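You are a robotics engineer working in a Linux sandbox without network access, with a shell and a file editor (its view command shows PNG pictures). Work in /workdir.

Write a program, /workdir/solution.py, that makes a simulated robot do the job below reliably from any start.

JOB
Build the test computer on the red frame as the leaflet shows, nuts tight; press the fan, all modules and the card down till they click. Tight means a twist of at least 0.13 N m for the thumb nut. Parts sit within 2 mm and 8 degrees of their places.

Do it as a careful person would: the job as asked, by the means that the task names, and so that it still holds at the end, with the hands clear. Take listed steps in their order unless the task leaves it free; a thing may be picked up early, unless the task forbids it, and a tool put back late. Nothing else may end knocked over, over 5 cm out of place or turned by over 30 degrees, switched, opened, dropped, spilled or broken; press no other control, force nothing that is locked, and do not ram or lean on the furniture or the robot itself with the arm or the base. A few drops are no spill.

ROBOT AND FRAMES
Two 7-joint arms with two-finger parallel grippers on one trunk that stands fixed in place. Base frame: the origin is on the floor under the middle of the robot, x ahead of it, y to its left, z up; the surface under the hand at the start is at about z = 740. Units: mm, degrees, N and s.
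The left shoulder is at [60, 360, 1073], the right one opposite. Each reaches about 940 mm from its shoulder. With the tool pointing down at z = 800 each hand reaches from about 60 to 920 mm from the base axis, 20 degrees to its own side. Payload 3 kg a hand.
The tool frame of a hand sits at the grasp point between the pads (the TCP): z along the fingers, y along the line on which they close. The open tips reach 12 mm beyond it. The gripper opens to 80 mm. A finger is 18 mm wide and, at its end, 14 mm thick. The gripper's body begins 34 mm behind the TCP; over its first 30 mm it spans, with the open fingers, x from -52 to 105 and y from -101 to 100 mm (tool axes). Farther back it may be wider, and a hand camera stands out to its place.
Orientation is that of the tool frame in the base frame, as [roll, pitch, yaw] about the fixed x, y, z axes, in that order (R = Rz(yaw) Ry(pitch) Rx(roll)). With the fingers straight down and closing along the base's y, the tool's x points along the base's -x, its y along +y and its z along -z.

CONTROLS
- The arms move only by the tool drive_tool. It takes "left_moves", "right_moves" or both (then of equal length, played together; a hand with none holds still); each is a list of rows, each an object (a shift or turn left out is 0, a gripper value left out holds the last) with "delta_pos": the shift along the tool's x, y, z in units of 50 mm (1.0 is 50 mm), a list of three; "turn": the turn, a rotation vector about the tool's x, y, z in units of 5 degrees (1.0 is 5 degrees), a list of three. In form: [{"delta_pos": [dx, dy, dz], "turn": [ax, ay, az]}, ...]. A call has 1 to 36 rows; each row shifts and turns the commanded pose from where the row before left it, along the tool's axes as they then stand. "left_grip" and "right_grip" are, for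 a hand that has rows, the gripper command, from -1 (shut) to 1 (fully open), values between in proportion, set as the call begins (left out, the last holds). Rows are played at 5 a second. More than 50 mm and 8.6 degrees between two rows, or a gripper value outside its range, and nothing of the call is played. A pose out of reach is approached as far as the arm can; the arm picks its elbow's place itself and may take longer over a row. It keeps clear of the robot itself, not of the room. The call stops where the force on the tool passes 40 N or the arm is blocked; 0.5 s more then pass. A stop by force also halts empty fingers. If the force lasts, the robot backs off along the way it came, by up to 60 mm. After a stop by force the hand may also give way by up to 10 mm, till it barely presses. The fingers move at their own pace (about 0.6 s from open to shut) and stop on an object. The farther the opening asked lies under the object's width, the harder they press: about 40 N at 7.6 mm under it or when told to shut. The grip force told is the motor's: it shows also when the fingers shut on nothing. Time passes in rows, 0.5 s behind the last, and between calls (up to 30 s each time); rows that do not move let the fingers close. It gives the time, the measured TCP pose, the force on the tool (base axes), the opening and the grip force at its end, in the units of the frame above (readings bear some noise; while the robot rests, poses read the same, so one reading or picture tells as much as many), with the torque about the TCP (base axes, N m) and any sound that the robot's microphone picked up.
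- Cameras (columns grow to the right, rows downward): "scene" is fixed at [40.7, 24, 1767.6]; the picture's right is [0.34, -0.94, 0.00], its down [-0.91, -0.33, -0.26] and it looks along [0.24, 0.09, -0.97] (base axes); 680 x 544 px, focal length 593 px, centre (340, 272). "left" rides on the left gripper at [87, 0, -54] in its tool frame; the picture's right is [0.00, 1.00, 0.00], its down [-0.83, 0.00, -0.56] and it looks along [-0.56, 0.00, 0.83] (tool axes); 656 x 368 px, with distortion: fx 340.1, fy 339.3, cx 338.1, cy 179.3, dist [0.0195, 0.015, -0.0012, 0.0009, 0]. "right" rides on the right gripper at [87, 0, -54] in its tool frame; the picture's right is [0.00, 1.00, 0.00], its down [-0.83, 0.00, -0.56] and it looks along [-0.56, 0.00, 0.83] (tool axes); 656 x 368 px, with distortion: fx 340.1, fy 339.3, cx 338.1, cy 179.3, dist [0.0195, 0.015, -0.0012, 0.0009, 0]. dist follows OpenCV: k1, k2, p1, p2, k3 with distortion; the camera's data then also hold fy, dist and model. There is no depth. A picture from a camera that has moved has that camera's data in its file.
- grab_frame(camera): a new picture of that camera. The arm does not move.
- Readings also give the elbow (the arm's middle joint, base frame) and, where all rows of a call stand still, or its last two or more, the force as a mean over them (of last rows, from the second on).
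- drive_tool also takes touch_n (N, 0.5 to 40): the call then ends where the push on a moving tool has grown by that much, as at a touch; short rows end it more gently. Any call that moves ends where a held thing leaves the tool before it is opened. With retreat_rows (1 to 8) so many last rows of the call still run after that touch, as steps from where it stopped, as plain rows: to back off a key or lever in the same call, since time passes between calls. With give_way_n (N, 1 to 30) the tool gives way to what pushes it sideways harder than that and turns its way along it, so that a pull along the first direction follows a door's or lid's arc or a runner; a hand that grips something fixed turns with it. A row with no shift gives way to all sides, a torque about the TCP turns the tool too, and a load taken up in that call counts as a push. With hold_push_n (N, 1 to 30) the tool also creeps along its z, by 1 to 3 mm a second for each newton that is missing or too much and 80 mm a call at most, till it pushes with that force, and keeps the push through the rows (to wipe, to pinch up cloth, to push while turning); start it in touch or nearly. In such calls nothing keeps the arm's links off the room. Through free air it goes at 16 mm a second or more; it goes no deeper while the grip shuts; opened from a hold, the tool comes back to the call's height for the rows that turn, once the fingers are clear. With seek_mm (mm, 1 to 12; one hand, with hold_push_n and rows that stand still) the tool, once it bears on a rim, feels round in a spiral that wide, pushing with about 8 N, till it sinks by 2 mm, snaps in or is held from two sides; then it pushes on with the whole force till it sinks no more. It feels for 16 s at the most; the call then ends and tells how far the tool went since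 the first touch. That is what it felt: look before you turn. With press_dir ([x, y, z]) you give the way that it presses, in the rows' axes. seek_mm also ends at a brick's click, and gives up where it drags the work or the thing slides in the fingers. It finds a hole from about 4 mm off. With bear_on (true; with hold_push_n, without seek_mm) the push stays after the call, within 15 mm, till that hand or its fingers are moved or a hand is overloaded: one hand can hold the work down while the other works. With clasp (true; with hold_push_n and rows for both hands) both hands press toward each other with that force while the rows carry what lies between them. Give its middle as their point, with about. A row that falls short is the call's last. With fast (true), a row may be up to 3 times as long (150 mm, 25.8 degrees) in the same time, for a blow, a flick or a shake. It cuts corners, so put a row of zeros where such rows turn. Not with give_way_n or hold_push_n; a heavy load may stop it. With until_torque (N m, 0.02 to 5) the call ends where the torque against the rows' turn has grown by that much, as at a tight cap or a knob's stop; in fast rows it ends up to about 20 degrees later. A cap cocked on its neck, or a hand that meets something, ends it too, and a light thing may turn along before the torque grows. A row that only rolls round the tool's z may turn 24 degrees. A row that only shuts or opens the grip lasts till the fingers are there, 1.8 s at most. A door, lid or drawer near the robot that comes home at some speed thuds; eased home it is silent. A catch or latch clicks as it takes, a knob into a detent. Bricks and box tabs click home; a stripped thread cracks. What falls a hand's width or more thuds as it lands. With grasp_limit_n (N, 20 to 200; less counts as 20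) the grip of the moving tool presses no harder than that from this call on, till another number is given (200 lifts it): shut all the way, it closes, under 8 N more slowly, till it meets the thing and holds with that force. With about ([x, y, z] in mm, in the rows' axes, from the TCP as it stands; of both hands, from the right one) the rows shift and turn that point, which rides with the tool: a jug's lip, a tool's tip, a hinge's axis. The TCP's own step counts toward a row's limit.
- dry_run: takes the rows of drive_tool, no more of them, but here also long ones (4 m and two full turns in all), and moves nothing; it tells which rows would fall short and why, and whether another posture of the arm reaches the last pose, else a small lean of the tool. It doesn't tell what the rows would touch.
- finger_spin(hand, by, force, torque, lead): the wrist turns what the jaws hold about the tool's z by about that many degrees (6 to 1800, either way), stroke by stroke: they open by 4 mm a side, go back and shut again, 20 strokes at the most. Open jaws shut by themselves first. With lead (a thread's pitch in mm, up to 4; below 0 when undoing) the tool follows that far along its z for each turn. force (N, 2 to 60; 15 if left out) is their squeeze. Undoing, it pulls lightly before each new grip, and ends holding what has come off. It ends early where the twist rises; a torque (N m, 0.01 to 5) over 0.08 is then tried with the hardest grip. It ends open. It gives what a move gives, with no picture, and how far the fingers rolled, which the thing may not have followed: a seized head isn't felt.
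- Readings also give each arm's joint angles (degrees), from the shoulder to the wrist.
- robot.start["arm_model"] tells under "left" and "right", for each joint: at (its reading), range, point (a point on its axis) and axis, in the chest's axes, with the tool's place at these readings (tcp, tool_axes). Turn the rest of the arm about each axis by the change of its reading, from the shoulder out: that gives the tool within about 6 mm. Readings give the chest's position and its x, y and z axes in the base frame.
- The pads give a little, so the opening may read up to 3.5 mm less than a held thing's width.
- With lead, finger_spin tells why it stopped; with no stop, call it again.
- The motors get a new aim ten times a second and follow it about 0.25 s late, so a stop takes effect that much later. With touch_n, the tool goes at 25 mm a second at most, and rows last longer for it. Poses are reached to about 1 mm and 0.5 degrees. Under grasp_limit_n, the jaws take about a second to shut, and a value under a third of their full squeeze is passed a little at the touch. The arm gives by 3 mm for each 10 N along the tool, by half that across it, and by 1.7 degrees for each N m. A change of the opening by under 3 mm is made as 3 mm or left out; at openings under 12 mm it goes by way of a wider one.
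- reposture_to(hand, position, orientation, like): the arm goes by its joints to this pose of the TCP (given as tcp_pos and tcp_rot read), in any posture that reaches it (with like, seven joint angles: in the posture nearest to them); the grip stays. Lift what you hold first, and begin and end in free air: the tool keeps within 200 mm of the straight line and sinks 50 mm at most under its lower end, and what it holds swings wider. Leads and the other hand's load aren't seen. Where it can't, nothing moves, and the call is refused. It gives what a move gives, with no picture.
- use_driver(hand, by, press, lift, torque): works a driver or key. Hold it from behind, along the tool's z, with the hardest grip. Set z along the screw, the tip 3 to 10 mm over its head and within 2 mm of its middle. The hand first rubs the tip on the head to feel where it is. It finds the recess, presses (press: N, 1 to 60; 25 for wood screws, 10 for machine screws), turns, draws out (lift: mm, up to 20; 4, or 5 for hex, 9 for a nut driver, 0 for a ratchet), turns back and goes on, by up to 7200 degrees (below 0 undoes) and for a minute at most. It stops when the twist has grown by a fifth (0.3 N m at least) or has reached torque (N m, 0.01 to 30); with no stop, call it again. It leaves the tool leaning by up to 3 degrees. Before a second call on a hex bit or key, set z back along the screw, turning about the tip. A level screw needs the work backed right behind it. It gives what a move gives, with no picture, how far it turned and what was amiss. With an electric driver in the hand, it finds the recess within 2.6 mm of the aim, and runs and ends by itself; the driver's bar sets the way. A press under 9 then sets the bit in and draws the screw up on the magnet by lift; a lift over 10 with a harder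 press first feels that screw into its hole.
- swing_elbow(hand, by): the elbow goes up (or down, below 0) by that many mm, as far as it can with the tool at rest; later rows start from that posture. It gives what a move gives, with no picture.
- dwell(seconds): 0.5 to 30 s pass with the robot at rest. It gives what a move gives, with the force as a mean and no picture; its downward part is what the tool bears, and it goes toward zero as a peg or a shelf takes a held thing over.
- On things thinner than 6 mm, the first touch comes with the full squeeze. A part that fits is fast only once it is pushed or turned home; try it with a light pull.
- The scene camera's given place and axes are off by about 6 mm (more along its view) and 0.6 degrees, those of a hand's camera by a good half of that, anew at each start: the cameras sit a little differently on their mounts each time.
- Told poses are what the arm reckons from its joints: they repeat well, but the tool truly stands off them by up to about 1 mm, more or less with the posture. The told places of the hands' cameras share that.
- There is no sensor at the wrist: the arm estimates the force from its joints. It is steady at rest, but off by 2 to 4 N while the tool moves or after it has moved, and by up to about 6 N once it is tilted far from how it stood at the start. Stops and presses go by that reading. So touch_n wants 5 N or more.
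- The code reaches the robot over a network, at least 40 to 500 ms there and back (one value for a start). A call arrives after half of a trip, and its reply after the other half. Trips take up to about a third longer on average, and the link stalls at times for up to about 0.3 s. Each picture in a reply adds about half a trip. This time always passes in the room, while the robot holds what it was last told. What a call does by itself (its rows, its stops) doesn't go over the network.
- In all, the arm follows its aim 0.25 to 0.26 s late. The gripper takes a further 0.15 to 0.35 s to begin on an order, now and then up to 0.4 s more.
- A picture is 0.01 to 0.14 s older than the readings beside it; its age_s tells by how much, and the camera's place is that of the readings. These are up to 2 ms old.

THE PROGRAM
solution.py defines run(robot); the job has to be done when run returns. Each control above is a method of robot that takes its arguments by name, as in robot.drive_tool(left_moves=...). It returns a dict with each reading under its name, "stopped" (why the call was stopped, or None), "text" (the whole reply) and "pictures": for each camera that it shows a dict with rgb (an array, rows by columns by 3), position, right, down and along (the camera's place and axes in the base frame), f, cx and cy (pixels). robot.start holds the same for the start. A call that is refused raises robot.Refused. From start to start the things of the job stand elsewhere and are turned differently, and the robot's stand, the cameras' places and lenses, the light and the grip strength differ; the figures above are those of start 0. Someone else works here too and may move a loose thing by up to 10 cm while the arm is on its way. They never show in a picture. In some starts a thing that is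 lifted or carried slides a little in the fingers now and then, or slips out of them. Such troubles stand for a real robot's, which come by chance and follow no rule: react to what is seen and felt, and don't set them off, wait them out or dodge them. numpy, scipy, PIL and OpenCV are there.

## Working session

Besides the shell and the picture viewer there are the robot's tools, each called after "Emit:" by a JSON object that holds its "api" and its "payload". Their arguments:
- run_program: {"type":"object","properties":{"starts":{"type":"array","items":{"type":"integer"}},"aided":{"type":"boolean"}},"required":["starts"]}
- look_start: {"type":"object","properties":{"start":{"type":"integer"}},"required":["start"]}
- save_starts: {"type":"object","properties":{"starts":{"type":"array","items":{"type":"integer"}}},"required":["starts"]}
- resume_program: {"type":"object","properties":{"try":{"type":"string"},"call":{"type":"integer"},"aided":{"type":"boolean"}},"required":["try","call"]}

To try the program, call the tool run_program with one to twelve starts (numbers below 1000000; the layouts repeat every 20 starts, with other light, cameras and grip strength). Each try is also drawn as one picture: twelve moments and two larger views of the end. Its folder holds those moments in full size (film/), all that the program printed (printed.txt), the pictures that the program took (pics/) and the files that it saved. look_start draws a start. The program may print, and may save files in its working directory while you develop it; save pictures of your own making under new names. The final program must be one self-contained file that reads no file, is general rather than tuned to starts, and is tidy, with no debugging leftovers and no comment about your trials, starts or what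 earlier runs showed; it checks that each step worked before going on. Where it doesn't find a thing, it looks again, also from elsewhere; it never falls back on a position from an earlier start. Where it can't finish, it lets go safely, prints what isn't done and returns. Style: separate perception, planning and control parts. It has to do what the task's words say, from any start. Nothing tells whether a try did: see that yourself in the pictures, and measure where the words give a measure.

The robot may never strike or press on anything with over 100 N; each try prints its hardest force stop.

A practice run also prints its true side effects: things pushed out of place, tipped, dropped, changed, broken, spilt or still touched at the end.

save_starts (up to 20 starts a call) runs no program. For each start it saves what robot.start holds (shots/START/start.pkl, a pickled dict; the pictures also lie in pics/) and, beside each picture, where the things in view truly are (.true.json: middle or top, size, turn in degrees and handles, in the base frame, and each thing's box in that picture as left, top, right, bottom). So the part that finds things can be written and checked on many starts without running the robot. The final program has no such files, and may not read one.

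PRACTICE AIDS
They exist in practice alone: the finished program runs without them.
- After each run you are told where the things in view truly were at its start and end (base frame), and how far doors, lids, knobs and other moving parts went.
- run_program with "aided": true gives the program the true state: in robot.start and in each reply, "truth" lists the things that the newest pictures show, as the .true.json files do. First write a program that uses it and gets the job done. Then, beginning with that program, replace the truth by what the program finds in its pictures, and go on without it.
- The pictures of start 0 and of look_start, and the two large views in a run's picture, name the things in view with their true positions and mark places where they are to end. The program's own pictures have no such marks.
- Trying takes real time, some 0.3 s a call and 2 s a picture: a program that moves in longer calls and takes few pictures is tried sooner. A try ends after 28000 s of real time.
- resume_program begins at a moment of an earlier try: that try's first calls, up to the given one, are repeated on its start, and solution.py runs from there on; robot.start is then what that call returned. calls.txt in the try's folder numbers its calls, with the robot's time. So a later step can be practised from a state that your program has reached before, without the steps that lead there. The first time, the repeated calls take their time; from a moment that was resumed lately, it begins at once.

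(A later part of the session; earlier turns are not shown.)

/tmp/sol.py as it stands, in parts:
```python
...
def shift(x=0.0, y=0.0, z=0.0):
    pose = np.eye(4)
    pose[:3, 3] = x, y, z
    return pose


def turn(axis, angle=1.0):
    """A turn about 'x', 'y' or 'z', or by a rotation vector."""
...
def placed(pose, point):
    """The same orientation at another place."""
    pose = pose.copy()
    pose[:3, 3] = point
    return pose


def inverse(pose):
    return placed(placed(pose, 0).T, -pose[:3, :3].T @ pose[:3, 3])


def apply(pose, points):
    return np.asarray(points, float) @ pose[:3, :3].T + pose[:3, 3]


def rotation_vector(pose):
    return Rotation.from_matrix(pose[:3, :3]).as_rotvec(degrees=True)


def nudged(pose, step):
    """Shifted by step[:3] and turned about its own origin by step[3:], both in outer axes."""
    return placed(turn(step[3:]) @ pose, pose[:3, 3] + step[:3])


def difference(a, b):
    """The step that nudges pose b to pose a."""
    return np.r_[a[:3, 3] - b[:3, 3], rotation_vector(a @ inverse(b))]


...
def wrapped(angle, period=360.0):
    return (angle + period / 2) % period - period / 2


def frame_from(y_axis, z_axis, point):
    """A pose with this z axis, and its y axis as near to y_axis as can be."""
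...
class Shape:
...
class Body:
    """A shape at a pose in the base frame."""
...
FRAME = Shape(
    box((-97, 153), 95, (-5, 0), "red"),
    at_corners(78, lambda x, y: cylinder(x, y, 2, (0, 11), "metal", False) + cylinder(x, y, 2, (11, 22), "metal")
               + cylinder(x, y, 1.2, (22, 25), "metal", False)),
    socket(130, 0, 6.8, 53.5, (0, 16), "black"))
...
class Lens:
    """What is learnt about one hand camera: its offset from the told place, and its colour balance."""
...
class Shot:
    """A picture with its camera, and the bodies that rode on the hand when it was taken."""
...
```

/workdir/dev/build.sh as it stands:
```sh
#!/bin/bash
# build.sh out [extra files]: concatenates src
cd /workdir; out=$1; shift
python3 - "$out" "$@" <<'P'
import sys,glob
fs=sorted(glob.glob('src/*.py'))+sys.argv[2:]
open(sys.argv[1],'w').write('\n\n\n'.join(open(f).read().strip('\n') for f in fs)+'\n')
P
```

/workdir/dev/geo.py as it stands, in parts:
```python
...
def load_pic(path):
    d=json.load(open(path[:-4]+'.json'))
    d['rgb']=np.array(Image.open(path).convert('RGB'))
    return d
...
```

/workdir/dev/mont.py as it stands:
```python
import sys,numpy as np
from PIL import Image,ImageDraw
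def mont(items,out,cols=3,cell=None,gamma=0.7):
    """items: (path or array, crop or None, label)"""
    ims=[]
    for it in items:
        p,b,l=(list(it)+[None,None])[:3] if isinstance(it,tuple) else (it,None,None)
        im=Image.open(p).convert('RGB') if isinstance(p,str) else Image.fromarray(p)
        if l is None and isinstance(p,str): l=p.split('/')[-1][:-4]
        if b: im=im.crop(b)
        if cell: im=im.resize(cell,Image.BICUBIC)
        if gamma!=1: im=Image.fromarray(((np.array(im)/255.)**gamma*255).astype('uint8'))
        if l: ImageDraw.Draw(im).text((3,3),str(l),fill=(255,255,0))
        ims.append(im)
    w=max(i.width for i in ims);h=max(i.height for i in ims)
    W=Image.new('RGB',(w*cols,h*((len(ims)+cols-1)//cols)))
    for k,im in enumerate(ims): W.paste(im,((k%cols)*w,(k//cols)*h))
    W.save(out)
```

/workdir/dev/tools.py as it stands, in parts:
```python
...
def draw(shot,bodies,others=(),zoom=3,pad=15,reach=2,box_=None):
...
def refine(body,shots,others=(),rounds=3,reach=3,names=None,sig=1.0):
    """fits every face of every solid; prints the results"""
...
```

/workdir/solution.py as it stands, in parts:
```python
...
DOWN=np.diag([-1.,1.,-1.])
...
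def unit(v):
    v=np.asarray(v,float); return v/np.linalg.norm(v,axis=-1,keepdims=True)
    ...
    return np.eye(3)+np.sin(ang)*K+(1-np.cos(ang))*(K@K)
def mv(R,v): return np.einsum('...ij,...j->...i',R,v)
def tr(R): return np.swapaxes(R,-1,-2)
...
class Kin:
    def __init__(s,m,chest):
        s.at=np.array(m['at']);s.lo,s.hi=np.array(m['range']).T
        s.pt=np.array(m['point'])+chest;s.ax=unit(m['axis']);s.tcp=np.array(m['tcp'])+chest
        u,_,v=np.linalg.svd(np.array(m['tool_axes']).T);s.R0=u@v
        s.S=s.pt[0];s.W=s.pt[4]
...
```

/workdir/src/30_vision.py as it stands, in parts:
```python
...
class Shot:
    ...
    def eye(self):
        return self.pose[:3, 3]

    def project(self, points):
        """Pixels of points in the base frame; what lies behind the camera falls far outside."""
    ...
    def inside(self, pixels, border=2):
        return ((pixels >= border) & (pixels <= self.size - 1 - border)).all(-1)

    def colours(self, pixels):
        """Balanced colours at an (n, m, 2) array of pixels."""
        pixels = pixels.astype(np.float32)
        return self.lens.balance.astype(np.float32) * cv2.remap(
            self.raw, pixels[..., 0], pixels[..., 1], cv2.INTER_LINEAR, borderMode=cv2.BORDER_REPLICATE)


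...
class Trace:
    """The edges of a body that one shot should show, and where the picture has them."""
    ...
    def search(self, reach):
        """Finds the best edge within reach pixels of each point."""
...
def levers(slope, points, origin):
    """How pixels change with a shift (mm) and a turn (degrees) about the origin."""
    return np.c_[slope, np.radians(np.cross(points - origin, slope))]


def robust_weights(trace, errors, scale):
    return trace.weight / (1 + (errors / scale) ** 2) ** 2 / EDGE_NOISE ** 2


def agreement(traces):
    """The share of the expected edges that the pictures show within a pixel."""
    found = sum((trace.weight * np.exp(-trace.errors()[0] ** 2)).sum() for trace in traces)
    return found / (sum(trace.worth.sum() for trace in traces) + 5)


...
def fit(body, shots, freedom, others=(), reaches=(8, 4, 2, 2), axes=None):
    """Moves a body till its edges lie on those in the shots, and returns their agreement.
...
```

```bash
cd /workdir && cat > src/50_kinematics.py <<'P'
# ----------------------------------------------------------------------------
# Planning, first part: what the arms can reach
# ----------------------------------------------------------------------------

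def spins(axis, angles):
    """Rotation matrices about one axis, for an array of angles in radians."""
    cross = np.cross(np.eye(3), axis)
    angles = np.asarray(angles, float)[..., None, None]
    return np.eye(3) + np.sin(angles) * cross + (1 - np.cos(angles)) * (cross @ cross)


def spun(matrices, vectors):
    return np.einsum("...ij,...j->...i", matrices, vectors)


def undone(matrices):
    return np.swapaxes(matrices, -1, -2)


def angle_about(axis, a, b):
    return np.arctan2(np.cross(a, b) @ axis, (a * b).sum(-1) - (a @ axis) * (b @ axis))


def two_spins(first, second, a, b, branch):
    """The angles about two axes that bring a to b, and whether there are any."""
    a, b = np.broadcast_arrays(a, b)
    dot, normal = first @ second, np.cross(first, second)
    p = (dot * (a @ second) - b @ first) / (dot * dot - 1)
    q = (dot * (b @ first) - a @ second) / (dot * dot - 1)
    rest = ((a * a).sum(-1) - p * p - q * q - 2 * p * q * dot) / (normal @ normal)
    between = np.outer(p, first) + np.outer(q, second) + np.outer(branch * np.sqrt(np.maximum(rest, 0)), normal)
    return angle_about(first, between, b), angle_about(second, a, between), rest > 0


class Kinematics:
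    """A seven-joint arm whose first three axes meet in the shoulder."""

    def __init__(self, model, chest):
        self.rest = np.array(model["at"], float)
        self.low, self.high = np.array(model["range"], float).T
        self.low[3] = max(self.low[3], 35)  # a nearly straight elbow is hard to bend again
        self.points, self.axes = apply(chest, model["point"]), unit(model["axis"]) @ chest[:3, :3].T
        self.tool = chest @ frame_from(*model["tool_axes"][1:], model["tcp"])
        self.shoulder = self.points[0]

    def joints(self, angles):
        """A point on each joint's axis, for rows of joint angles."""
        angles = np.radians(angles - self.rest)
        rotation, offset, points = np.eye(3), np.zeros(angles.shape[:-1] + (3,)), []
        for i in range(7):
            points.append(spun(rotation, self.points[i]) + offset)
            rotation = rotation @ spins(self.axes[i], angles[..., i])
            offset = points[-1] - spun(rotation, self.points[i])
        return np.stack(points, -2)

    def solutions(self, tool):
        """Rows of joint angles that give this tool pose, one for every few degrees of the last joint."""
        axes, shoulder, elbow, wrist = self.axes, self.shoulder, self.points[3], self.points[4]
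        last = np.radians(np.arange(self.low[6], self.high[6], 2.0) - self.rest[6])
        motion = tool @ inverse(self.tool)
        hand = motion[:3, :3] @ spins(axes[6], -last)
        goal = apply(motion, self.points[6]) + spun(hand, wrist - self.points[6])
        fore, upper = (v - axes[3] * (axes[3] @ v) for v in (wrist - elbow, shoulder - elbow))
        span = ((goal - shoulder) ** 2).sum(1) - (axes[3] @ (wrist - shoulder)) ** 2
        cosine = (fore @ fore + upper @ upper - span) / (2 * np.linalg.norm(fore) * np.linalg.norm(upper))
        near = np.abs(cosine) < 1
        last, hand, goal = last[near], hand[near], goal[near]
        bend = angle_about(axes[3], fore, upper) - np.arccos(cosine[near])
        a = spun(undone(hand), shoulder - goal)
        b = spun(spins(axes[3], -bend), shoulder - elbow) + elbow - wrist
        rows = []
        for wrist_branch in (1, -1):
            fifth, sixth, exists = two_spins(axes[4], axes[5], a, b, wrist_branch)
            arm = hand @ undone(spins(axes[3], bend) @ spins(axes[4], fifth) @ spins(axes[5], sixth))
            for shoulder_branch in (1, -1):
                first, second, _ = two_spins(axes[0], axes[1], axes[2], spun(arm, axes[2]), shoulder_branch)
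                left_over = undone(spins(axes[0], first) @ spins(axes[1], second)) @ arm
                third = angle_about(axes[2], axes[1], spun(left_over, axes[1]))
                rows.append(np.c_[first, second, third, bend, fifth, sixth, last][exists])
        middle = (self.low + self.high) / 2
        return wrapped(np.degrees(np.concatenate(rows)) + self.rest - middle) + middle

    def posture(self, tool):
        """The best joint angles for a tool pose, elbow up, and their ease (below 0: out of reach)."""
        angles = self.solutions(tool)
        margin = np.minimum(angles - self.low, self.high - angles).min(1)
        usable = (margin > 1) & (np.abs(angles[:, 4]) < 100) & (np.abs(angles[:, 2]) < 70)
        usable &= self.joints(angles)[:, 3, 2] > self.shoulder[2]
        if not usable.any():
            return None, -1.0
        ease = np.where(usable, np.minimum(margin, 10) + 0.1 * (70 - np.abs(angles[:, 2])), -1)
        return angles[ease.argmax()], float(ease.max())
P
cat > /tmp/x1.py <<'P'
LOG=open('log.txt','w')
np.set_printoptions(precision=2,suppress=True,linewidth=170)
def log(*a): print(*a,file=LOG,flush=True)
class A:
    def __init__(s,robot,side):
        s.r,s.side=robot,side;s.o=dict(robot.start)
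        s.k=Kinematics(s.o['arm_model'][side],shift(*s.o['chest position']))
    def call(s,n,**k):
        o=getattr(s.r,n)(**k);s.o.update(o);return o
    @property
    def pose(s):
        p=shift(*s.o[s.side+'_tcp_pos']);p[:3,:3]=Rotation.from_euler('xyz',s.o[s.side+'_tcp_rot'],degrees=True).as_matrix();return p
    def rep(s,T):
        q,e=s.k.posture(T);t=s.o['clock']
        s.call('reposture_to',hand=s.side,position=list(T[:3,3]),orientation=list(Rotation.from_matrix(T[:3,:3]).as_euler('xyz',degrees=True)),like=list(q))
        log('rep',difference(s.pose,T),s.o['clock']-t,np.array(s.o[s.side+'_joint angles'])-q,e)
    def rows(s,rows,**k):
        return s.call('drive_tool',**{s.side+'_moves':rows},**k)
    def to(s,T,step=40,tail=0,**k):
        P=s.pose;d=difference(T,P);n=int(np.ceil(max(np.linalg.norm(d[:3])/step,np.linalg.norm(d[3:])/8,1e-3)))
        rows=[]
        for i in range(n):
            a,b=nudged(P,d*i/n),nudged(P,d*(i+1)/n);r=inverse(a)@b
            rows.append(dict(delta_pos=list(r[:3,3]/50),turn=list(rotation_vector(r)/5)))
        return s.rows(rows+[{}]*tail,**k)
def run(robot):
    a=A(robot,'left');b=A(robot,'right')
    b.rep(placed(DOWN,(350,-600,1020)))
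    for p,yaw in (((450,100,900),0),((600,-20,880),-90),((350,250,900),60)):
        T=placed(turn('z',yaw)@DOWN,p)
        a.rep(T)
        a.call('dwell',seconds=0.5);log(' dwell',difference(a.pose,T),a.o['left_force'])
        a.call('dwell',seconds=0.5);log(' dwell',difference(a.pose,T),a.o['left_force'])
        T=shift(0,0,-60)@T
        a.to(T);log(' down',difference(a.pose,T),a.o['left_force'],a.o['clock'])
        a.rows([{}]);log(' zero row',difference(a.pose,T),a.o['left_force'],a.o['clock'])
        a.rows([{}]);log(' zero row',difference(a.pose,T),a.o['left_force'],a.o['clock'])
        for i in range(4):
            a.to(T);log(' corr',difference(a.pose,T),a.o['left_force'],a.o['clock'])
        a.call('dwell',seconds=1);log(' dwell',difference(a.pose,T),a.o['left_force'])
        T0=a.pose
        for d in (0.3,0.3,0.3,0.3,-0.3,-0.3,-0.3,-0.3,1,-1):
            a.rows([dict(delta_pos=[d/50,0,0])]);log(' small',d,(inverse(T0)@a.pose)[:3,3])
        T0=a.pose
        for i in range(4):
            a.rows([dict(delta_pos=[0,0,2/50])]*3,touch_n=6);log(' slow',difference(a.pose,T0),a.o['left_force'],a.o['clock'],a.o['stopped'])
        a.rows([dict(delta_pos=[0,0,-1])])
    log(a.o['text'])
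P
dev/build.sh solution.py /tmp/x1.py
```

```text
(no output)
```

Emit:
{"api": "run_program", "payload": {"starts": [6]}}

```text
start 6: the program ran to its end; ended at 86 s after 79 calls; force stops 0; side effects: none; picture: runs/010_start6/film.png
truly, at the start (base frame, mm): nylon spacer middle [422.0, 153.0, 754.0], turned 45.0 degrees; nylon spacer middle [450.0, 383.0, 746.0], turned -5.0 degrees; nylon spacer middle [322.0, 216.0, 746.0], turned -70.0 degrees; nylon spacer middle [401.0, -111.0, 754.0], turned 40.0 degrees; blue main board middle [549.0, 252.0, 770.0], turned -90.0 degrees; processor middle [391.0, 310.0, 757.0], turned -85.0 degrees; alloy heat sink middle [355.0, 85.0, 763.0], turned 25.0 degrees; test drive middle [566.0, -282.0, 783.0], turned -90.0 degrees; clock cell middle [516.0, -325.0, 758.0], turned 0.0 degrees; thumb nut middle [322.0, -294.0, 749.0], turned -103.0 degrees; thumb nut middle [323.0, -48.0, 747.0], turned -51.0 degrees; thumb nut middle [381.0, 168.0, 755.0], turned 143.0 degrees; thumb nut middle [352.0, -135.0, 755.0], turned -147.0 degrees; cooler fan middle [637.0, -345.0, 757.0], turned -5.0 degrees; green memory module middle [561.0, -180.0, 764.0], turned 0.0 degrees; green memory module middle [561.0, -226.0, 764.0], turned 0.0 degrees
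truly, at the end (base frame, mm): nylon spacer middle [422.0, 153.0, 754.0], turned 45.0 degrees; nylon spacer middle [450.0, 383.0, 746.0], turned -5.0 degrees; nylon spacer middle [306.0, 271.0, 746.0], turned -70.0 degrees; blue main board middle [549.0, 252.0, 770.0], turned -90.0 degrees; processor middle [391.0, 310.0, 757.0], turned -85.0 degrees; alloy heat sink middle [355.0, 85.0, 763.0], turned 25.0 degrees; test drive middle [566.0, -282.0, 783.0], turned -90.0 degrees; clock cell middle [516.0, -325.0, 758.0], turned 0.0 degrees; thumb nut middle [322.0, -294.0, 749.0], turned -103.0 degrees; thumb nut middle [323.0, -48.0, 747.0], turned -51.0 degrees; thumb nut middle [381.0, 168.0, 755.0], turned 143.0 degrees; thumb nut middle [352.0, -135.0, 755.0], turned -147.0 degrees; cooler fan middle [637.0, -345.0, 757.0], turned -5.0 degrees; green memory module middle [561.0, -180.0, 764.0], turned 0.0 degrees; green memory module middle [561.0, -226.0, 764.0], turned 0.0 degrees; power module middle [373.0, -238.0, 768.0], turned -90.0 degrees
```

```bash
cd /workdir && cat $(ls -d runs/* | tail -1)/log.txt
```

```text
rep [0.4 0.8 0.5 0.  0.  0. ] 2.8 [-0.99 -0.07  1.11 -0.07  0.6   0.05 -0.4 ] 16.85893969956922
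rep [ 0.  -0.4 -0.5  0.   0.   0.1] 4.5 [-5.13  0.05  5.13 -0.05 -0.68 -0.05  0.6 ] 16.137295648919682
 dwell [ 0.5 -0.1  0.   0.   0.   0.1] [0.5, -1.7, 0.5]
 dwell [ 0.5 -0.1 -0.1  0.   0.   0. ] [0.4, -1.7, 0.5]
 down [-0.4  0.4  0.6  0.   0.   0.1] [-0.5, -0.6, -0.2] 7.9
 zero row [-0.5  0.5  0.   0.   0.   0. ] [-0.7, -0.1, -0.1] 8.7
 zero row [-0.5  0.5  0.   0.   0.   0. ] [-0.6, 0.0, -0.1] 9.6
 corr [ 0.2 -0.4 -0.1  0.   0.   0.1] [-0.7, 0.4, -0.4] 10.5
 corr [ 0.2 -0.4 -0.1  0.   0.   0.1] [-0.6, 0.3, -0.3] 11.3
 corr [-0.4  0.7 -0.2  0.   0.   0.1] [-0.5, -0.9, -0.3] 12.2
 corr [ 0.  -0.4  0.  -0.   0.  -0.5] [-0.5, -0.7, -0.6] 13.1
 dwell [-0.1 -0.4  0.  -0.   0.  -0.4] [-0.4, -0.3, -0.6]
 small 0.3 [0. 0. 0.]
 small 0.3 [ 0.4 -0.2 -0.6]
 small 0.3 [ 0.2 -0.  -0.4]
 small 0.3 [ 1.2  -0.51 -0.4 ]
 small -0.3 [ 1.2  -0.51 -0.4 ]
 small -0.3 [ 0.3  0.1 -0.3]
 small -0.3 [ 0.4  0.1 -0.4]
 small -0.3 [ 0.4  0.1 -0.4]
 small 1 [ 0.4  0.1 -0.4]
 small -1 [ 0.4  0.1 -0.4]
 slow [ 0.3 -0.2 -5.8 -0.   0.  -0.1] [-0.7, -0.8, -0.7] 24.6 None
 slow [  0.1   0.1 -11.4   0.    0.    0. ] [-0.7, -0.7, -1.0] 25.8 None
 slow [  0.6  -0.4 -17.5   0.    0.    0. ] [-0.4, 0.1, -0.9] 27.1 None
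 slow [  0.6  -0.1 -23.8   0.    0.    0. ] [-0.6, 0.2, 1.6] 28.4 None
rep [-0.2  0.  -0.5  0.1  0.1  0.2] 2.900000000000002 [-1.32  0.13  1.4  -0.2  -1.13  0.26  0.9 ] 16.969787095303012
 dwell [-0.3 -0.1 -0.3  0.1  0.1  0.3] [0.8, -1.4, 0.8]
 dwell [-0.3 -0.1 -0.3  0.1  0.1  0.3] [0.9, -1.4, 0.7]
 down [ 0.9 -0.1  0.7  0.1 -0.  -0.2] [0.3, -0.2, 1.8] 35.5
 zero row [ 0.9  0.1  0.4  0.1  0.1 -0.2] [0.6, -0.2, 2.2] 36.3
 zero row [ 0.9  0.1  0.4  0.1  0.1 -0.2] [0.5, -0.2, 2.1] 37.2
 corr [-0.2 -0.3 -0.4 -0.4 -0.2 -0.2] [0.2, -0.3, 2.0] 38.1
 corr [-0.1  0.1  0.5  0.1  0.1  0.3] [-0.1, 0.0, 0.7] 38.9
 corr [-0.1  0.1  0.4  0.1 -0.  -0.2] [-0.1, 0.0, 0.8] 39.8
 corr [-0.1  0.  -0.7  0.1 -0.  -0.2] [-0.3, -0.7, 1.5] 40.6
 dwell [-0.1  0.  -0.7  0.1 -0.  -0.2] [-0.2, -0.6, 1.5]
 small 0.3 [0. 0. 0.]
 small 0.3 [0. 0. 0.]
 small 0.3 [ 1.1 -0.3  0.1]
 small 0.3 [ 1.  -0.3  0.1]
 small -0.3 [ 1.1 -0.3  0.1]
 small -0.3 [ 1.  -0.3  0.1]
 small -0.3 [0.  0.1 0.1]
 small -0.3 [0.  0.1 0.1]
 small 1 [ 0.9 -0.3 -0.2]
 small -1 [ 0.   0.  -0.2]
 slow [ 0.2  0.  -6.2 -0.  -0.1 -0. ] [-0.7, -0.9, 2.1] 52.2 None
 slow [  0.2   0.  -11.9   0.    0.    0. ] [-0.4, -0.9, 1.6] 53.5 None
 slow [  0.1  -0.1 -18.1   0.    0.    0. ] [0.0, -1.4, 1.9] 54.7 None
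 slow [ -0.1   0.1 -24.   -0.   -0.1  -0. ] [0.1, -1.8, 1.7] 56.0 None
rep [ 0.2  -0.3   0.   -0.26  0.15  0.1 ] 4.100000000000001 [-1.93  0.08  2.44 -0.06  2.33 -0.02 -1.6 ] 9.09169252581388
 dwell [ 0.1  -0.2   0.   -0.26  0.15  0.  ] [1.1, -2.2, 0.8]
 dwell [ 0.1  -0.2   0.   -0.26  0.15  0.  ] [1.3, -2.3, 0.9]
 down [-0.8   0.2  -0.5   0.53 -0.08  0.  ] [-0.3, -1.3, 2.0] 64.2
 zero row [-0.5   0.2  -0.2   0.48 -0.16  0.  ] [-0.3, -0.8, 1.6] 65.1
 zero row [-0.5   0.2  -0.2   0.48 -0.16  0.  ] [-0.2, -0.9, 1.7] 66.0
 corr [ 0.3   0.5  -0.3  -0.26  0.15 -0.1 ] [-1.1, -0.8, 2.4] 66.8
 corr [ 0.8  -0.4   0.9   0.02 -0.36 -0.  ] [-0.7, -0.6, 1.8] 67.7
 corr [-0.6   0.1  -0.2  -0.17  0.1   0.  ] [0.3, -1.4, 1.9] 68.5
 corr [-0.3   0.1  -0.1   0.29  0.3   0.  ] [0.7, -1.4, 1.9] 69.4
 dwell [-0.5   0.1  -0.1   0.29  0.3   0.  ] [0.8, -1.3, 1.8]
 small 0.3 [ 0.09 -0.05 -0.  ]
 small 0.3 [ 0.62 -0.93 -0.01]
 small 0.3 [ 0.67 -0.85 -0.01]
 small 0.3 [ 0.62 -0.93 -0.01]
 small -0.3 [ 0.62 -0.93 -0.01]
 small -0.3 [ 0.62 -0.93 -0.01]
 small -0.3 [ 0.62 -0.93 -0.01]
 small -0.3 [0.14 0.04 0.2 ]
 small 1 [ 0.65 -1.07 -0.01]
 small -1 [ 0.09 -0.05 -0.  ]
 slow [ 0.4 -0.1 -5.9  0.   0.   0. ] [1.0, -2.1, 2.2] 80.9 None
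 slow [  0.5   0.1 -11.6   0.    0.    0. ] [1.3, -2.4, 2.7] 82.2 None
 slow [  0.4  -0.2 -18.1   0.    0.    0. ] [1.3, -3.0, 2.1] 83.5 None
 slow [  0.4  -0.4 -24.3   0.    0.    0. ] [1.8, -1.8, 1.0] 84.7 None
clock: 85.6
left_tcp_pos: [350.0, 250.3, 865.2]
left_tcp_rot: [179.6, 0.0, -120.0]
left_force: [-0.7, -0.8, -0.9]
left_ft_torque: [0.19, -0.24, 0.08]
left_finger_gap: 80.0
left_finger_force: 0.0
left_joint angles: [17.7, -13.8, 3.8, 172.1, 2.1, 22.0, 79.4]
left_elbow: [63.0, 352.8, 1399.9]
right_tcp_pos: [351.2, -599.9, 1019.6]
right_tcp_rot: [180.0, 0.0, -180.0]
right_force: [-0.8, 0.2, 0.4]
right_ft_torque: [-0.05, 0.06, 0.15]
right_finger_gap: 80.0
right_finger_force: 0.1
right_joint angles: [-39.2, -26.5, -0.3, 153.5, -0.2, 53.0, -39.3]
right_elbow: [8.0, -318.0, 1393.0]
left joints allow a turn about the tool's z of: [330.0, -80.0]
chest position: [0.5, -0.1, 1073.1]
chest axes: [[1.0, 0.0, -0.0004], [0.0, 1.0, 0.0001], [0.0004, -0.0001, 1.0]]
```

```bash
cd /workdir
cat > src/60_arm.py <<'P'
# ----------------------------------------------------------------------------
# Control: one arm, its gripper and its camera
# ----------------------------------------------------------------------------

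class Trouble(Exception):
    """A step did not go as planned."""


class Arm:
    def __init__(self, robot, side, readings):
        self.robot, self.side, self.readings = robot, side, readings
        chest = frame_from(*readings["chest axes"][1:], readings["chest position"])
        self.kinematics = Kinematics(readings["arm_model"][side], chest)
        self.lens = Lens()
        self.mount = inverse(self.pose) @ Shot(readings["pictures"][side], self.lens).told

    def reading(self, name):
        return np.array(self.readings[f"{self.side}_{name}"], float)

    @property
    def pose(self):
        pose = shift(*self.reading("tcp_pos"))
        pose[:3, :3] = Rotation.from_euler("xyz", self.reading("tcp_rot"), degrees=True).as_matrix()
        return pose

    @property
    def gap(self):
        return float(self.reading("finger_gap"))

    def call(self, control, **arguments):
        try:
            reply = getattr(self.robot, control)(**arguments)
        except self.robot.Refused as refusal:
            raise Trouble(f"{control} was refused: {refusal}") from refusal
        self.readings.update(reply)
        return reply

    def drive(self, rows, gap=None, **options):
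        if gap is not None:
            options[f"{self.side}_grip"] = float(np.clip(gap / 40 - 1, -1, 1))
        return self.call("drive_tool", **{f"{self.side}_moves": rows}, **options)

    def rows_to(self, goal, stride=40.0):
        """Rows along a straight line from where the tool stands."""
        start, step = self.pose, difference(goal, self.pose)
        count = int(max(np.linalg.norm(step[:3]) / stride, np.linalg.norm(step[3:]) / 7)) + 1
        poses = [nudged(start, step * i / count) for i in range(count + 1)]
        moves = [inverse(a) @ b for a, b in zip(poses, poses[1:])]
        return [{"delta_pos": (move[:3, 3] / 50).tolist(), "turn": (rotation_vector(move) / 5).tolist()}
                for move in moves]

    def glide(self, goal, stride=40.0, **options):
        """Goes straight to a pose, and tells whether nothing stopped the tool."""
        rows = self.rows_to(goal, stride) + [{}]
        return not any(self.drive(rows[i:i + 36], **options)["stopped"] for i in range(0, len(rows), 36))

    def settle(self, goal, within=0.35):
        """Corrects the pose in small steps, as the joints stick a little."""
        for _ in range(6):
            error = difference(goal, self.pose)
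            across = np.linalg.norm((error[:3] @ goal[:3, :3])[:2])
            if across < within and np.linalg.norm(error[:3]) < 1.0 and np.linalg.norm(error[3:]) < 0.6:
                return
            large = np.linalg.norm(error[:3]) > 1.5 or np.linalg.norm(error[3:]) > 1.0
            self.glide(nudged(self.pose, error * (1.0 if large else 0.6)))
            within += 0.04

    def swing(self, goal):
        """Goes by the joints to a pose in free air, ending in its best posture."""
        angles, _ = self.kinematics.posture(goal)
        if angles is None:
            raise Trouble("a pose is out of reach")
        reply = self.call("reposture_to", hand=self.side, position=goal[:3, 3].tolist(), like=angles.tolist(),
                          orientation=Rotation.from_matrix(goal[:3, :3]).as_euler("xyz", degrees=True).tolist())
        return not reply["stopped"]

    def set_gap(self, gap, **options):
        self.drive([{}], gap=gap, **options)

    def look(self):
        picture = self.call("grab_frame", camera=self.side)["pictures"][self.side]
        shot = Shot(picture, self.lens)
        shot.tool = shot.told @ inverse(self.mount)
        shot.riders = [Body(fingers(self.gap), shot.tool)]
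        return shot
P
cat > src/27_hand.py <<'P'
def fingers(gap):
    """The two fingers, in the tool's axes."""
    pieces = [(9.5, 14.5, (-3, 12.3)), (10, 20, (-6, -3)), (10.5, 26, (-34, -6))]
    return Shape(*[box(width, sorted((side * gap / 2, side * (gap / 2 + thickness))), z, "black", False)
                   for side in (-1, 1) for width, thickness, z in pieces])
P
cat > dev/x_common.py <<'P'
import pickle
LOG=open('log.txt','w')
np.set_printoptions(precision=2,suppress=True,linewidth=170)
def log(*a): print(*a,file=LOG,flush=True)
def viewpose(arm,target,yaw,dist,pitch):
    T=turn('z',yaw)@turn('y',pitch)@DOWN
    C=T@arm.mount
    return placed(T,np.array(target)-C[:3,2]*dist-C[:3,3])
P
cat > /tmp/x2.py <<'P'
def run(robot):
    R=dict(robot.start);L=Arm(robot,'left',R);Q=Arm(robot,'right',R)
    log(L.mount,Q.mount)
    t=[t for p in robot.start['truth'].values() for t in p] if isinstance(robot.start['truth'],dict) else robot.start['truth']
    m=[x for x in t if x['name']=='test drive'][0]['centre']
    c=np.array([m[0]-40,m[1]+282,757.])
    log(c)
    for a,b,s in ((L,Q,-1),(Q,L,1)):
        b.swing(placed(DOWN,(350,600*s,1020)))
        for yaw,dist,pitch in ((0,330,30),(0,230,0),(0,240,34),(80*s,240,10),(80*s,300,34),(-70*s,240,10),(-70*s,300,30),(160*s,260,25),(130*s,240,0)):
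            T=viewpose(a,c,yaw,dist,pitch)
            try:
                a.swing(T);a.look();log(a.side,yaw,dist,pitch,T[:3,3],R['clock'])
            except Trouble as e: log(a.side,yaw,dist,pitch,e)
        a.glide(shift(0,0,max(0,1000-a.pose[2,3]))@a.pose)
P
dev/build.sh solution.py dev/x_common.py /tmp/x2.py
```

```text
(no output)
```

Emit:
{"api": "run_program", "payload": {"starts": [6,17], "aided": true}}

```text
start 6: the program ran to its end; ended at 61 s after 40 calls; force stops 0; side effects: none; picture: runs/011_start6/film.png
truly, at the start (base frame, mm): nylon spacer middle [422.0, 153.0, 754.0], turned 45.0 degrees; nylon spacer middle [450.0, 383.0, 746.0], turned -5.0 degrees; nylon spacer middle [322.0, 216.0, 746.0], turned -70.0 degrees; nylon spacer middle [401.0, -111.0, 754.0], turned 40.0 degrees; blue main board middle [549.0, 252.0, 770.0], turned -90.0 degrees; processor middle [391.0, 310.0, 757.0], turned -85.0 degrees; alloy heat sink middle [355.0, 85.0, 763.0], turned 25.0 degrees; test drive middle [566.0, -282.0, 783.0], turned -90.0 degrees; clock cell middle [516.0, -325.0, 758.0], turned 0.0 degrees; thumb nut middle [322.0, -294.0, 749.0], turned -103.0 degrees; thumb nut middle [323.0, -48.0, 747.0], turned -51.0 degrees; thumb nut middle [381.0, 168.0, 755.0], turned 143.0 degrees; thumb nut middle [352.0, -135.0, 755.0], turned -147.0 degrees; cooler fan middle [637.0, -345.0, 757.0], turned -5.0 degrees; green memory module middle [561.0, -180.0, 764.0], turned 0.0 degrees; green memory module middle [561.0, -226.0, 764.0], turned 0.0 degrees
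truly, at the end (base frame, mm): nylon spacer middle [422.0, 153.0, 754.0], turned 45.0 degrees; nylon spacer middle [450.0, 383.0, 746.0], turned -5.0 degrees; nylon spacer middle [322.0, 216.0, 746.0], turned -70.0 degrees; nylon spacer middle [401.0, -111.0, 754.0], turned 40.0 degrees; blue main board middle [549.0, 252.0, 770.0], turned -90.0 degrees; processor middle [391.0, 310.0, 757.0], turned -85.0 degrees; alloy heat sink middle [355.0, 85.0, 763.0], turned 25.0 degrees; test drive middle [566.0, -282.0, 783.0], turned -90.0 degrees; clock cell middle [516.0, -325.0, 758.0], turned 0.0 degrees; thumb nut middle [322.0, -294.0, 749.0], turned -103.0 degrees; thumb nut middle [323.0, -48.0, 747.0], turned -51.0 degrees; thumb nut middle [381.0, 168.0, 755.0], turned 143.0 degrees; thumb nut middle [352.0, -135.0, 755.0], turned -147.0 degrees; cooler fan middle [637.0, -345.0, 757.0], turned -5.0 degrees; green memory module middle [561.0, -180.0, 764.0], turned 0.0 degrees; green memory module middle [561.0, -226.0, 764.0], turned 0.0 degrees

start 17: the program ran to its end; ended at 61 s after 40 calls; force stops 0; side effects: none; picture: runs/011_start17/film.png
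truly, at the start (base frame, mm): nylon spacer middle [355.0, 412.0, 746.0], turned 43.0 degrees; nylon spacer middle [336.0, 230.0, 754.0], turned 112.0 degrees; nylon spacer middle [327.0, -215.0, 754.0], turned 41.0 degrees; nylon spacer middle [542.0, 11.0, 754.0], turned 146.0 degrees; blue main board middle [449.0, 302.0, 770.0], turned -90.0 degrees; processor middle [291.0, 360.0, 757.0], turned -85.0 degrees; alloy heat sink middle [264.0, 260.0, 763.0], turned -81.0 degrees; test drive middle [466.0, -232.0, 783.0], turned -90.0 degrees; clock cell middle [416.0, -275.0, 758.0], turned 0.0 degrees; thumb nut middle [223.0, -9.0, 747.0], turned -118.0 degrees; thumb nut middle [320.0, -126.0, 755.0], turned -23.0 degrees; thumb nut middle [560.0, -156.0, 747.0], turned 178.0 degrees; thumb nut middle [263.0, 84.0, 755.0], turned -151.0 degrees; cooler fan middle [275.0, -316.0, 753.0], turned 144.0 degrees; green memory module middle [461.0, -130.0, 764.0], turned 0.0 degrees; green memory module middle [461.0, -176.0, 764.0], turned 0.0 degrees
truly, at the end (base frame, mm): nylon spacer middle [355.0, 412.0, 746.0], turned 43.0 degrees; nylon spacer middle [336.0, 230.0, 754.0], turned 112.0 degrees; nylon spacer middle [327.0, -215.0, 754.0], turned 41.0 degrees; nylon spacer middle [542.0, 11.0, 754.0], turned 146.0 degrees; blue main board middle [449.0, 302.0, 770.0], turned -90.0 degrees; processor middle [291.0, 360.0, 757.0], turned -85.0 degrees; alloy heat sink middle [264.0, 260.0, 763.0], turned -81.0 degrees; test drive middle [466.0, -232.0, 783.0], turned -90.0 degrees; clock cell middle [416.0, -275.0, 758.0], turned 0.0 degrees; thumb nut middle [223.0, -9.0, 747.0], turned -118.0 degrees; thumb nut middle [320.0, -126.0, 755.0], turned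 -23.0 degrees; thumb nut middle [560.0, -156.0, 747.0], turned 178.0 degrees; thumb nut middle [263.0, 84.0, 755.0], turned -151.0 degrees; cooler fan middle [275.0, -316.0, 753.0], turned 144.0 degrees; green memory module middle [461.0, -130.0, 764.0], turned 0.0 degrees; green memory module middle [461.0, -176.0, 764.0], turned 0.0 degrees
```

```bash
cd /workdir; for d in $(ls -d runs/* | tail -2); do echo $d; cat $d/log.txt; ls -l --time-style=full-iso $d/pics | awk '{print $7,$9}' | sed -n '2p;$p'; done
```

```text
runs/011_start17
[[  0.    -0.83  -0.56  85.5 ]
 [  1.     0.     0.     0.6 ]
 [ -0.    -0.56   0.83 -53.5 ]
 [  0.     0.     0.     1.  ]] [[  0.    -0.83  -0.56  87.2 ]
 [  1.     0.     0.    -0.4 ]
 [ -0.    -0.56   0.83 -54.  ]
 [  0.     0.     0.     1.  ]]
[426.  50. 757.]
left 0 330 30 [449.01  48.74 997.02] 4.8
left 0 230 0 [382.15  48.94 893.68] 7.2
left 0 240 34 [466.04  48.92 904.83] 9.6
left -80 240 10 [420.85  73.   908.34] 12.2
left -80 300 34 [431.73  10.59 964.83] 14.3
left 70 240 10 [418.96  27.5  908.34] 18.5
left 70 300 30 [435.75  73.28 967.1 ] 20.4
left -160 260 25 [413.2   46.53 929.02] 25.1
left -130 240 0 [456.97  88.59 901.95] 27.4
right 0 330 30 [450.7   49.71 995.77] 36.1
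right 0 230 0 [384.13  49.92 893.37] 38.5
right 0 240 34 [467.52  49.9  903.47] 40.8
right 80 240 10 [422.34  28.66 907.69] 43.4
right 80 300 34 [433.41  90.7  963.47] 45.7
right -70 240 10 [418.5   70.31 907.69] 49.9
right -70 300 30 [434.97  24.67 965.85] 52.0
right 160 260 25 [412.03  55.24 927.91] 56.8
right 130 240 0 [456.6   13.69 901.64] 59.0
00:00:00.000000000 000_left.json
00:00:00.000000000 048_right.png
runs/011_start6
[[  0.    -0.83  -0.56  87.5 ]
 [  1.     0.    -0.    -0.4 ]
 [  0.    -0.56   0.83 -53.2 ]
 [  0.     0.     0.     1.  ]] [[ -0.    -0.83  -0.56  85.9 ]
 [  1.    -0.    -0.     0.2 ]
 [ -0.    -0.56   0.83 -53.9 ]
 [  0.     0.     0.     1.  ]]
[526.   0. 757.]
left 0 330 30 [550.84   0.5  996.28] 5.4
left 0 230 0 [484.13   0.47 893.96] 8.5
left 0 240 34 [567.83   0.47 903.96] 10.9
left -80 240 10 [522.72  21.31 908.27] 13.5
left -80 300 34 [533.71 -40.88 963.96] 15.6
left 70 240 10 [518.18 -20.1  908.27] 19.7
left 70 300 30 [534.79  25.59 966.36] 21.4
left -160 260 25 [511.95  -5.62 928.44] 26.1
left -130 240 0 [556.89  36.08 902.23] 28.2
right 0 330 30 [548.97  -0.13 996.46] 36.7
right 0 230 0 [482.45  -0.15 893.21] 39.1
right 0 240 34 [566.02  -0.15 904.28] 41.6
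right 80 240 10 [522.1  -23.02 907.82] 44.9
right 80 300 34 [533.04  39.12 964.28] 47.0
right -70 240 10 [517.87  21.89 907.82] 51.1
right -70 300 30 [534.49 -23.72 966.55] 52.8
right 160 260 25 [513.58   4.68 928.46] 57.6
right 130 240 0 [557.73 -37.58 901.48] 59.7
00:00:00.000000000 000_left.json
00:00:00.000000000 048_right.png
```

```bash
cd /workdir && cat >> src/30_vision.py <<'P'


def calibrate(lens, shots, bodies, reaches=(6, 3, 2, 2)):
    """Finds the offset of a hand camera that makes shots from several sides agree on the bodies."""
    prior = np.diag(np.r_[[1 / 3.0 ** 2] * 3, [1 / 0.4 ** 2] * 3, np.full(6 * len(bodies), 1e-2)])
    for reach in reaches:
        traces = [(i, Trace(shot, body, bodies)) for shot in shots for i, body in enumerate(bodies)]
        for _, trace in traces:
            trace.search(reach)
        for scale in (reach, reach / 2, max(reach / 3, 0.8)):
            matrix, vector = prior.copy(), np.zeros(len(prior))
            vector[:6] = prior[:6, :6] @ difference(np.eye(4), lens.offset)
            for i, trace in traces:
                errors, slope, points = trace.errors()
                rows = np.zeros((len(errors), len(prior)))
                rows[:, :6] = -levers(slope, points, trace.shot.eye) @ np.kron(np.eye(2), trace.shot.told[:3, :3])
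                rows[:, 6 * i + 6:6 * i + 12] = levers(slope, points, trace.body.pose[:3, 3])
                weighted = rows.T * robust_weights(trace, errors, scale)
                matrix += weighted @ rows
                vector += weighted @ errors
            steps = np.linalg.solve(matrix, vector).reshape(-1, 6)
            lens.offset = nudged(lens.offset, steps[0])
            for body, step in zip(bodies, steps[1:]):
                body.pose = nudged(body.pose, step)
    return agreement([trace for _, trace in traces])
P
cat >> dev/tools.py <<'P'
MOUNT=frame_from([-0.8262,0,-0.5635],[-0.5635,0,0.8262],[86.5,0,-53.7])
def shot_of(f,lens,gap=80):
    s=Shot(load_pic(f),lens);s.tool=s.told@inverse(MOUNT);s.riders=[Body(fingers(gap),s.tool)];s.name=f.split('/')[-1][:-4];return s
def balance(lens,shots,frame):
    pts=apply(frame.pose,[(u,v,-9) for u in np.arange(-150,200,10.) for v in (-125,-115,-105)])
    cs=[]
    for s in shots:
        px=s.project(pts);px=px[s.inside(px,5)&(px[:,1]<260)]
        if len(px): cs.append(s.colours(px[None])[0])
    lens.balance=lens.balance*0.45/np.median(np.concatenate(cs),0)
P
cat > /tmp/t1.py <<'P'
import sys;sys.path.insert(0,'dev')
from tools import *
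for run,c in (('011_start6',(526,28,757)),('011_start17',(426,78,757))):
  for side in ('left','right'):
    L=Lens();S=[shot_of(f,L) for f in sorted(glob.glob(f'runs/{run}/pics/*_{side}.png'))[1:]]
    for sub in (range(9),(0,1,3,6),(1,2,4,5),(0,3,5),(1,4,6,7)):
        L.offset=np.eye(4)
        F=Body(FRAME,shift(*c)@turn('z',-90));balance(L,S,F)
        t=time.time();a=calibrate(L,[S[i] for i in sub],[F],(8,4,2,2));t=time.time()-t
        print(run,side,difference(L.offset,np.eye(4)),difference(F.pose,shift(*c)@turn('z',-90)),'%.2f %.1fs'%(a,t),sub)
        if len(sub)==9:
            for s in S:
                G=Body(FRAME,F.pose);a=fit(G,[s],np.array([3,3,3,1,1,1.]),reaches=(3,2));print('      ',s.name,difference(G.pose,F.pose),'%.2f'%a)
            refine(F,S)
            if side=='left': mont([draw(s,[F],zoom=(650,400)) for s in S],f'/tmp/m_{run}.png',cols=3,gamma=1)
P
python3 /tmp/t1.py
```

```text
011_start6 left [ 2.39  0.18 -1.93 -0.07  0.27 -0.49] [-0.81 -0.4   0.1  -0.06 -0.03  0.04] 0.70 0.5s range(0, 9)
       004_left [-0.01  0.05 -0.31 -0.12  0.02 -0.02] 0.80
       006_left [ 1.15 -0.41  0.28  0.28  0.31  0.11] 0.60
       009_left [-0.   -0.03  0.1   0.13  0.16  0.02] 0.71
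       011_left [ 0.03 -0.21 -0.13  0.03  0.08 -0.03] 0.68
       013_left [-0.01  0.03 -0.12 -0.03  0.07  0.02] 0.79
       016_left [ 0.2  -0.74  0.22  0.28  0.32  0.13] 0.81
       018_left [ 0.12  0.07  0.1  -0.05  0.17  0.01] 0.79
       021_left [-0.15 -0.32 -0.02  0.15  0.01  0.01] 0.73
       023_left [ 0.25  0.15  0.2   0.1  -0.14 -0.08] 0.69
  0 red (-97.0,152.9)  (-94.9,94.9)  (1.0?,0.1)
  2 metal (-80.0?,-76.5?)  (76.7?,79.4?)  (11.2?,21.8?)
  5 metal (76.1?,80.0?)  (76.8?,79.8)  (11.0?,21.3?)
  8 metal (-80.3?,-76.5?)  (-80.1?,-76.7)  (11.3?,21.4?)
  11 metal (77.0?,79.2)  (-79.2,-76.4)  (11.1?,21.9?)
  13 black (122.7,137.3)  (-53.6,53.8)  (0.7?,15.8)
011_start6 left [ 2.51  0.48 -4.29 -0.07  0.27 -0.42] [-0.63 -0.34  2.33  0.04  0.19 -0.03] 0.72 0.2s (0, 1, 3, 6)
011_start6 left [ 2.26 -0.55 -3.73 -0.23  0.27 -0.5 ] [-0.76 -0.72  1.79  0.03  0.16  0.07] 0.70 0.2s (1, 2, 4, 5)
011_start6 left [ 3.05  0.88 -2.21  0.02  0.13 -0.19] [-0.55 -0.8   0.45  0.08  0.07 -0.27] 0.76 0.2s (0, 3, 5)
011_start6 left [ 2.72  0.04 -3.86 -0.1   0.22 -0.61] [-0.74 -0.54  1.92  0.01  0.17  0.18] 0.73 0.2s (1, 4, 6, 7)
011_start6 right [ 0.66 -0.89 -3.72 -0.24  0.19 -0.04] [ 0.4   0.22  0.51 -0.05 -0.11  0.02] 0.70 0.6s range(0, 9)
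       028_right [ 0.01  0.06 -0.47 -0.22  0.13 -0.05] 0.77
       031_right [-0.19  0.1   0.13 -0.03 -0.03  0.02] 0.59
       033_right [ 0.38  0.04 -0.12 -0.04  0.4   0.04] 0.71
       036_right [ 0.06  0.06  0.08  0.08 -0.02 -0.  ] 0.76
       038_right [ 0.15 -0.03 -0.16  0.09  0.32  0.01] 0.77
       041_right [ 0.09  0.13 -0.01 -0.11  0.17 -0.08] 0.69
       043_right [ 0.05  0.1  -0.22 -0.07  0.16 -0.02] 0.77
       046_right [ 0.27 -0.22 -0.12 -0.03  0.19  0.03] 0.71
       048_right [-0.03  0.04 -0.02  0.04  0.05  0.06] 0.66
  0 red (-97.0,153.1)  (-94.9,95.0)  (-5.8?,-0.0)
  2 metal (-79.0?,-75.9?)  (76.8,79.2)  (11.2?,21.2?)
  5 metal (76.1?,80.3?)  (77.3,79.3?)  (11.4?,22.1?)
  8 metal (-80.3?,-75.8?)  (-79.3,-76.7)  (11.3?,20.2?)
  11 metal (76.2?,79.4?)  (-79.2?,-76.6?)  (11.1?,21.6?)
  13 black (123.1,138.0)  (-53.9,54.1)  (0.1?,15.8)
011_start6 right [ 0.45 -1.23 -3.43 -0.29  0.24 -0.  ] [ 0.35  0.26  0.27  0.03 -0.16 -0.01] 0.72 0.2s (0, 1, 3, 6)
011_start6 right [ 0.31 -1.35 -3.37 -0.29  0.26 -0.11] [ 0.22  0.23  0.14 -0.06 -0.11  0.12] 0.68 0.3s (1, 2, 4, 5)
011_start6 right [ 0.43 -0.4  -4.36 -0.19  0.25  0.06] [ 0.47  0.26  1.19 -0.02 -0.06 -0.09] 0.74 0.2s (0, 3, 5)
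011_start6 right [ 0.88 -0.59 -3.69 -0.2   0.14 -0.2 ] [ 0.33  0.21  0.51 -0.09 -0.1   0.17] 0.70 0.2s (1, 4, 6, 7)
011_start17 left [-2.64 -0.14 -5.73 -0.14  0.13 -0.28] [ 0.98  0.4   1.07  0.01 -0.01  0.5 ] 0.70 0.5s range(0, 9)
       003_left [-0.03  0.07 -0.06  0.01  0.12 -0.  ] 0.79
       006_left [ 0.31 -0.39  0.14  0.18  0.29  0.27] 0.60
       008_left [-0.   -0.3   0.19  0.22  0.03 -0.01] 0.69
       011_left [ 0.17  0.3   0.01 -0.13  0.12 -0.02] 0.67
       013_left [-0.4   0.1  -0.12 -0.12  0.02 -0.02] 0.78
       016_left [ 0.09  0.1   0.39 -0.09  0.06 -0.07] 0.79
       018_left [ 0.11 -0.02  0.22  0.1   0.2  -0.01] 0.79
       021_left [-0.03 -0.1  -0.2  -0.06  0.06  0.02] 0.73
       023_left [ 0.24 -0.04 -0.15  0.05  0.05 -0.1 ] 0.69
  0 red (-97.1,153.1)  (-95.0,95.0)  (-1.9?,-0.1)
  2 metal (-79.9?,-76.1?)  (76.7?,79.7?)  (11.2?,21.8?)
  5 metal (76.0?,79.7?)  (76.4,79.6)  (11.1?,21.4?)
  8 metal (-80.1?,-75.7)  (-79.7,-76.7?)  (11.6?,20.3?)
  11 metal (76.6?,80.3?)  (-79.4?,-76.4?)  (11.2?,22.1?)
  13 black (122.9,137.6)  (-53.8,53.8)  (0.4?,15.6)
011_start17 left [-2.31  0.39 -6.53 -0.09  0.07 -0.23] [ 1.21  0.49  1.86 -0.04  0.2   0.46] 0.71 0.2s (0, 1, 3, 6)
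011_start17 left [-2.   -0.54 -6.06 -0.19  0.05 -0.18] [0.85 0.47 1.39 0.06 0.1  0.41] 0.70 0.2s (1, 2, 4, 5)
011_start17 left [-2.98  0.26 -6.18 -0.11  0.19 -0.06] [ 1.2   0.55  1.74 -0.01  0.08  0.29] 0.76 0.2s (0, 3, 5)
011_start17 left [-1.97  0.52 -6.9  -0.05  0.04 -0.61] [ 0.82  0.39  2.09 -0.07  0.2   0.84] 0.71 0.3s (1, 4, 6, 7)
011_start17 right [-1.26 -1.11  0.33 -0.18  0.12 -0.29] [-1.29 -0.08  1.37 -0.06  0.1   0.18] 0.69 0.5s range(0, 9)
       028_right [ 0.02 -0.07 -0.3   0.09  0.08 -0.07] 0.75
       031_right [-0.19 -0.16  0.23  0.05 -0.05  0.06] 0.66
       033_right [ 0.25 -0.11  0.    0.1   0.26  0.04] 0.73
       035_right [ 0.03  0.11 -0.12  0.06  0.23  0.05] 0.76
       038_right [ 0.2   0.01 -0.38 -0.02  0.21 -0.02] 0.74
       041_right [ 0.28  0.37  0.06 -0.06  0.05 -0.06] 0.67
       043_right [-0.28 -0.11 -0.48  0.01  0.06  0.01] 0.74
       046_right [ 0.11  0.06 -0.09 -0.2  -0.06  0.06] 0.71
       048_right [0.27 0.04 0.26 0.04 0.1  0.05] 0.67
  0 red (-96.9,153.0)  (-94.8,94.8)  (-6.6?,0.2)
  2 metal (-79.4?,-76.8)  (77.0,79.7)  (11.4?,21.2?)
  5 metal (76.8?,79.9?)  (77.0?,79.2)  (11.0?,21.1?)
  8 metal (-80.1?,-76.2?)  (-79.3,-76.2)  (11.5?,20.8?)
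  11 metal (76.0,79.5)  (-79.5,-77.2)  (11.2?,21.0?)
  13 black (123.1,137.8)  (-54.1,54.3)  (0.2?,15.2)
011_start17 right [-0.53 -1.56  0.29 -0.22  0.   -0.3 ] [-1.64 -0.15  1.26 -0.01  0.03  0.17] 0.72 0.3s (0, 1, 3, 6)
011_start17 right [-1.01 -1.26  0.86 -0.2   0.06 -0.17] [-1.1  -0.14  0.94 -0.06  0.05  0.07] 0.68 0.2s (1, 2, 4, 5)
011_start17 right [-1.8  -0.87  0.01 -0.17  0.21 -0.62] [-1.34  0.01  1.64 -0.07  0.16  0.49] 0.73 0.1s (0, 3, 5)
011_start17 right [-0.84 -1.58  0.53 -0.26  0.07 -0.48] [-1.51 -0.17  1.09 -0.09 -0.03  0.37] 0.69 0.2s (1, 4, 6, 7)
```

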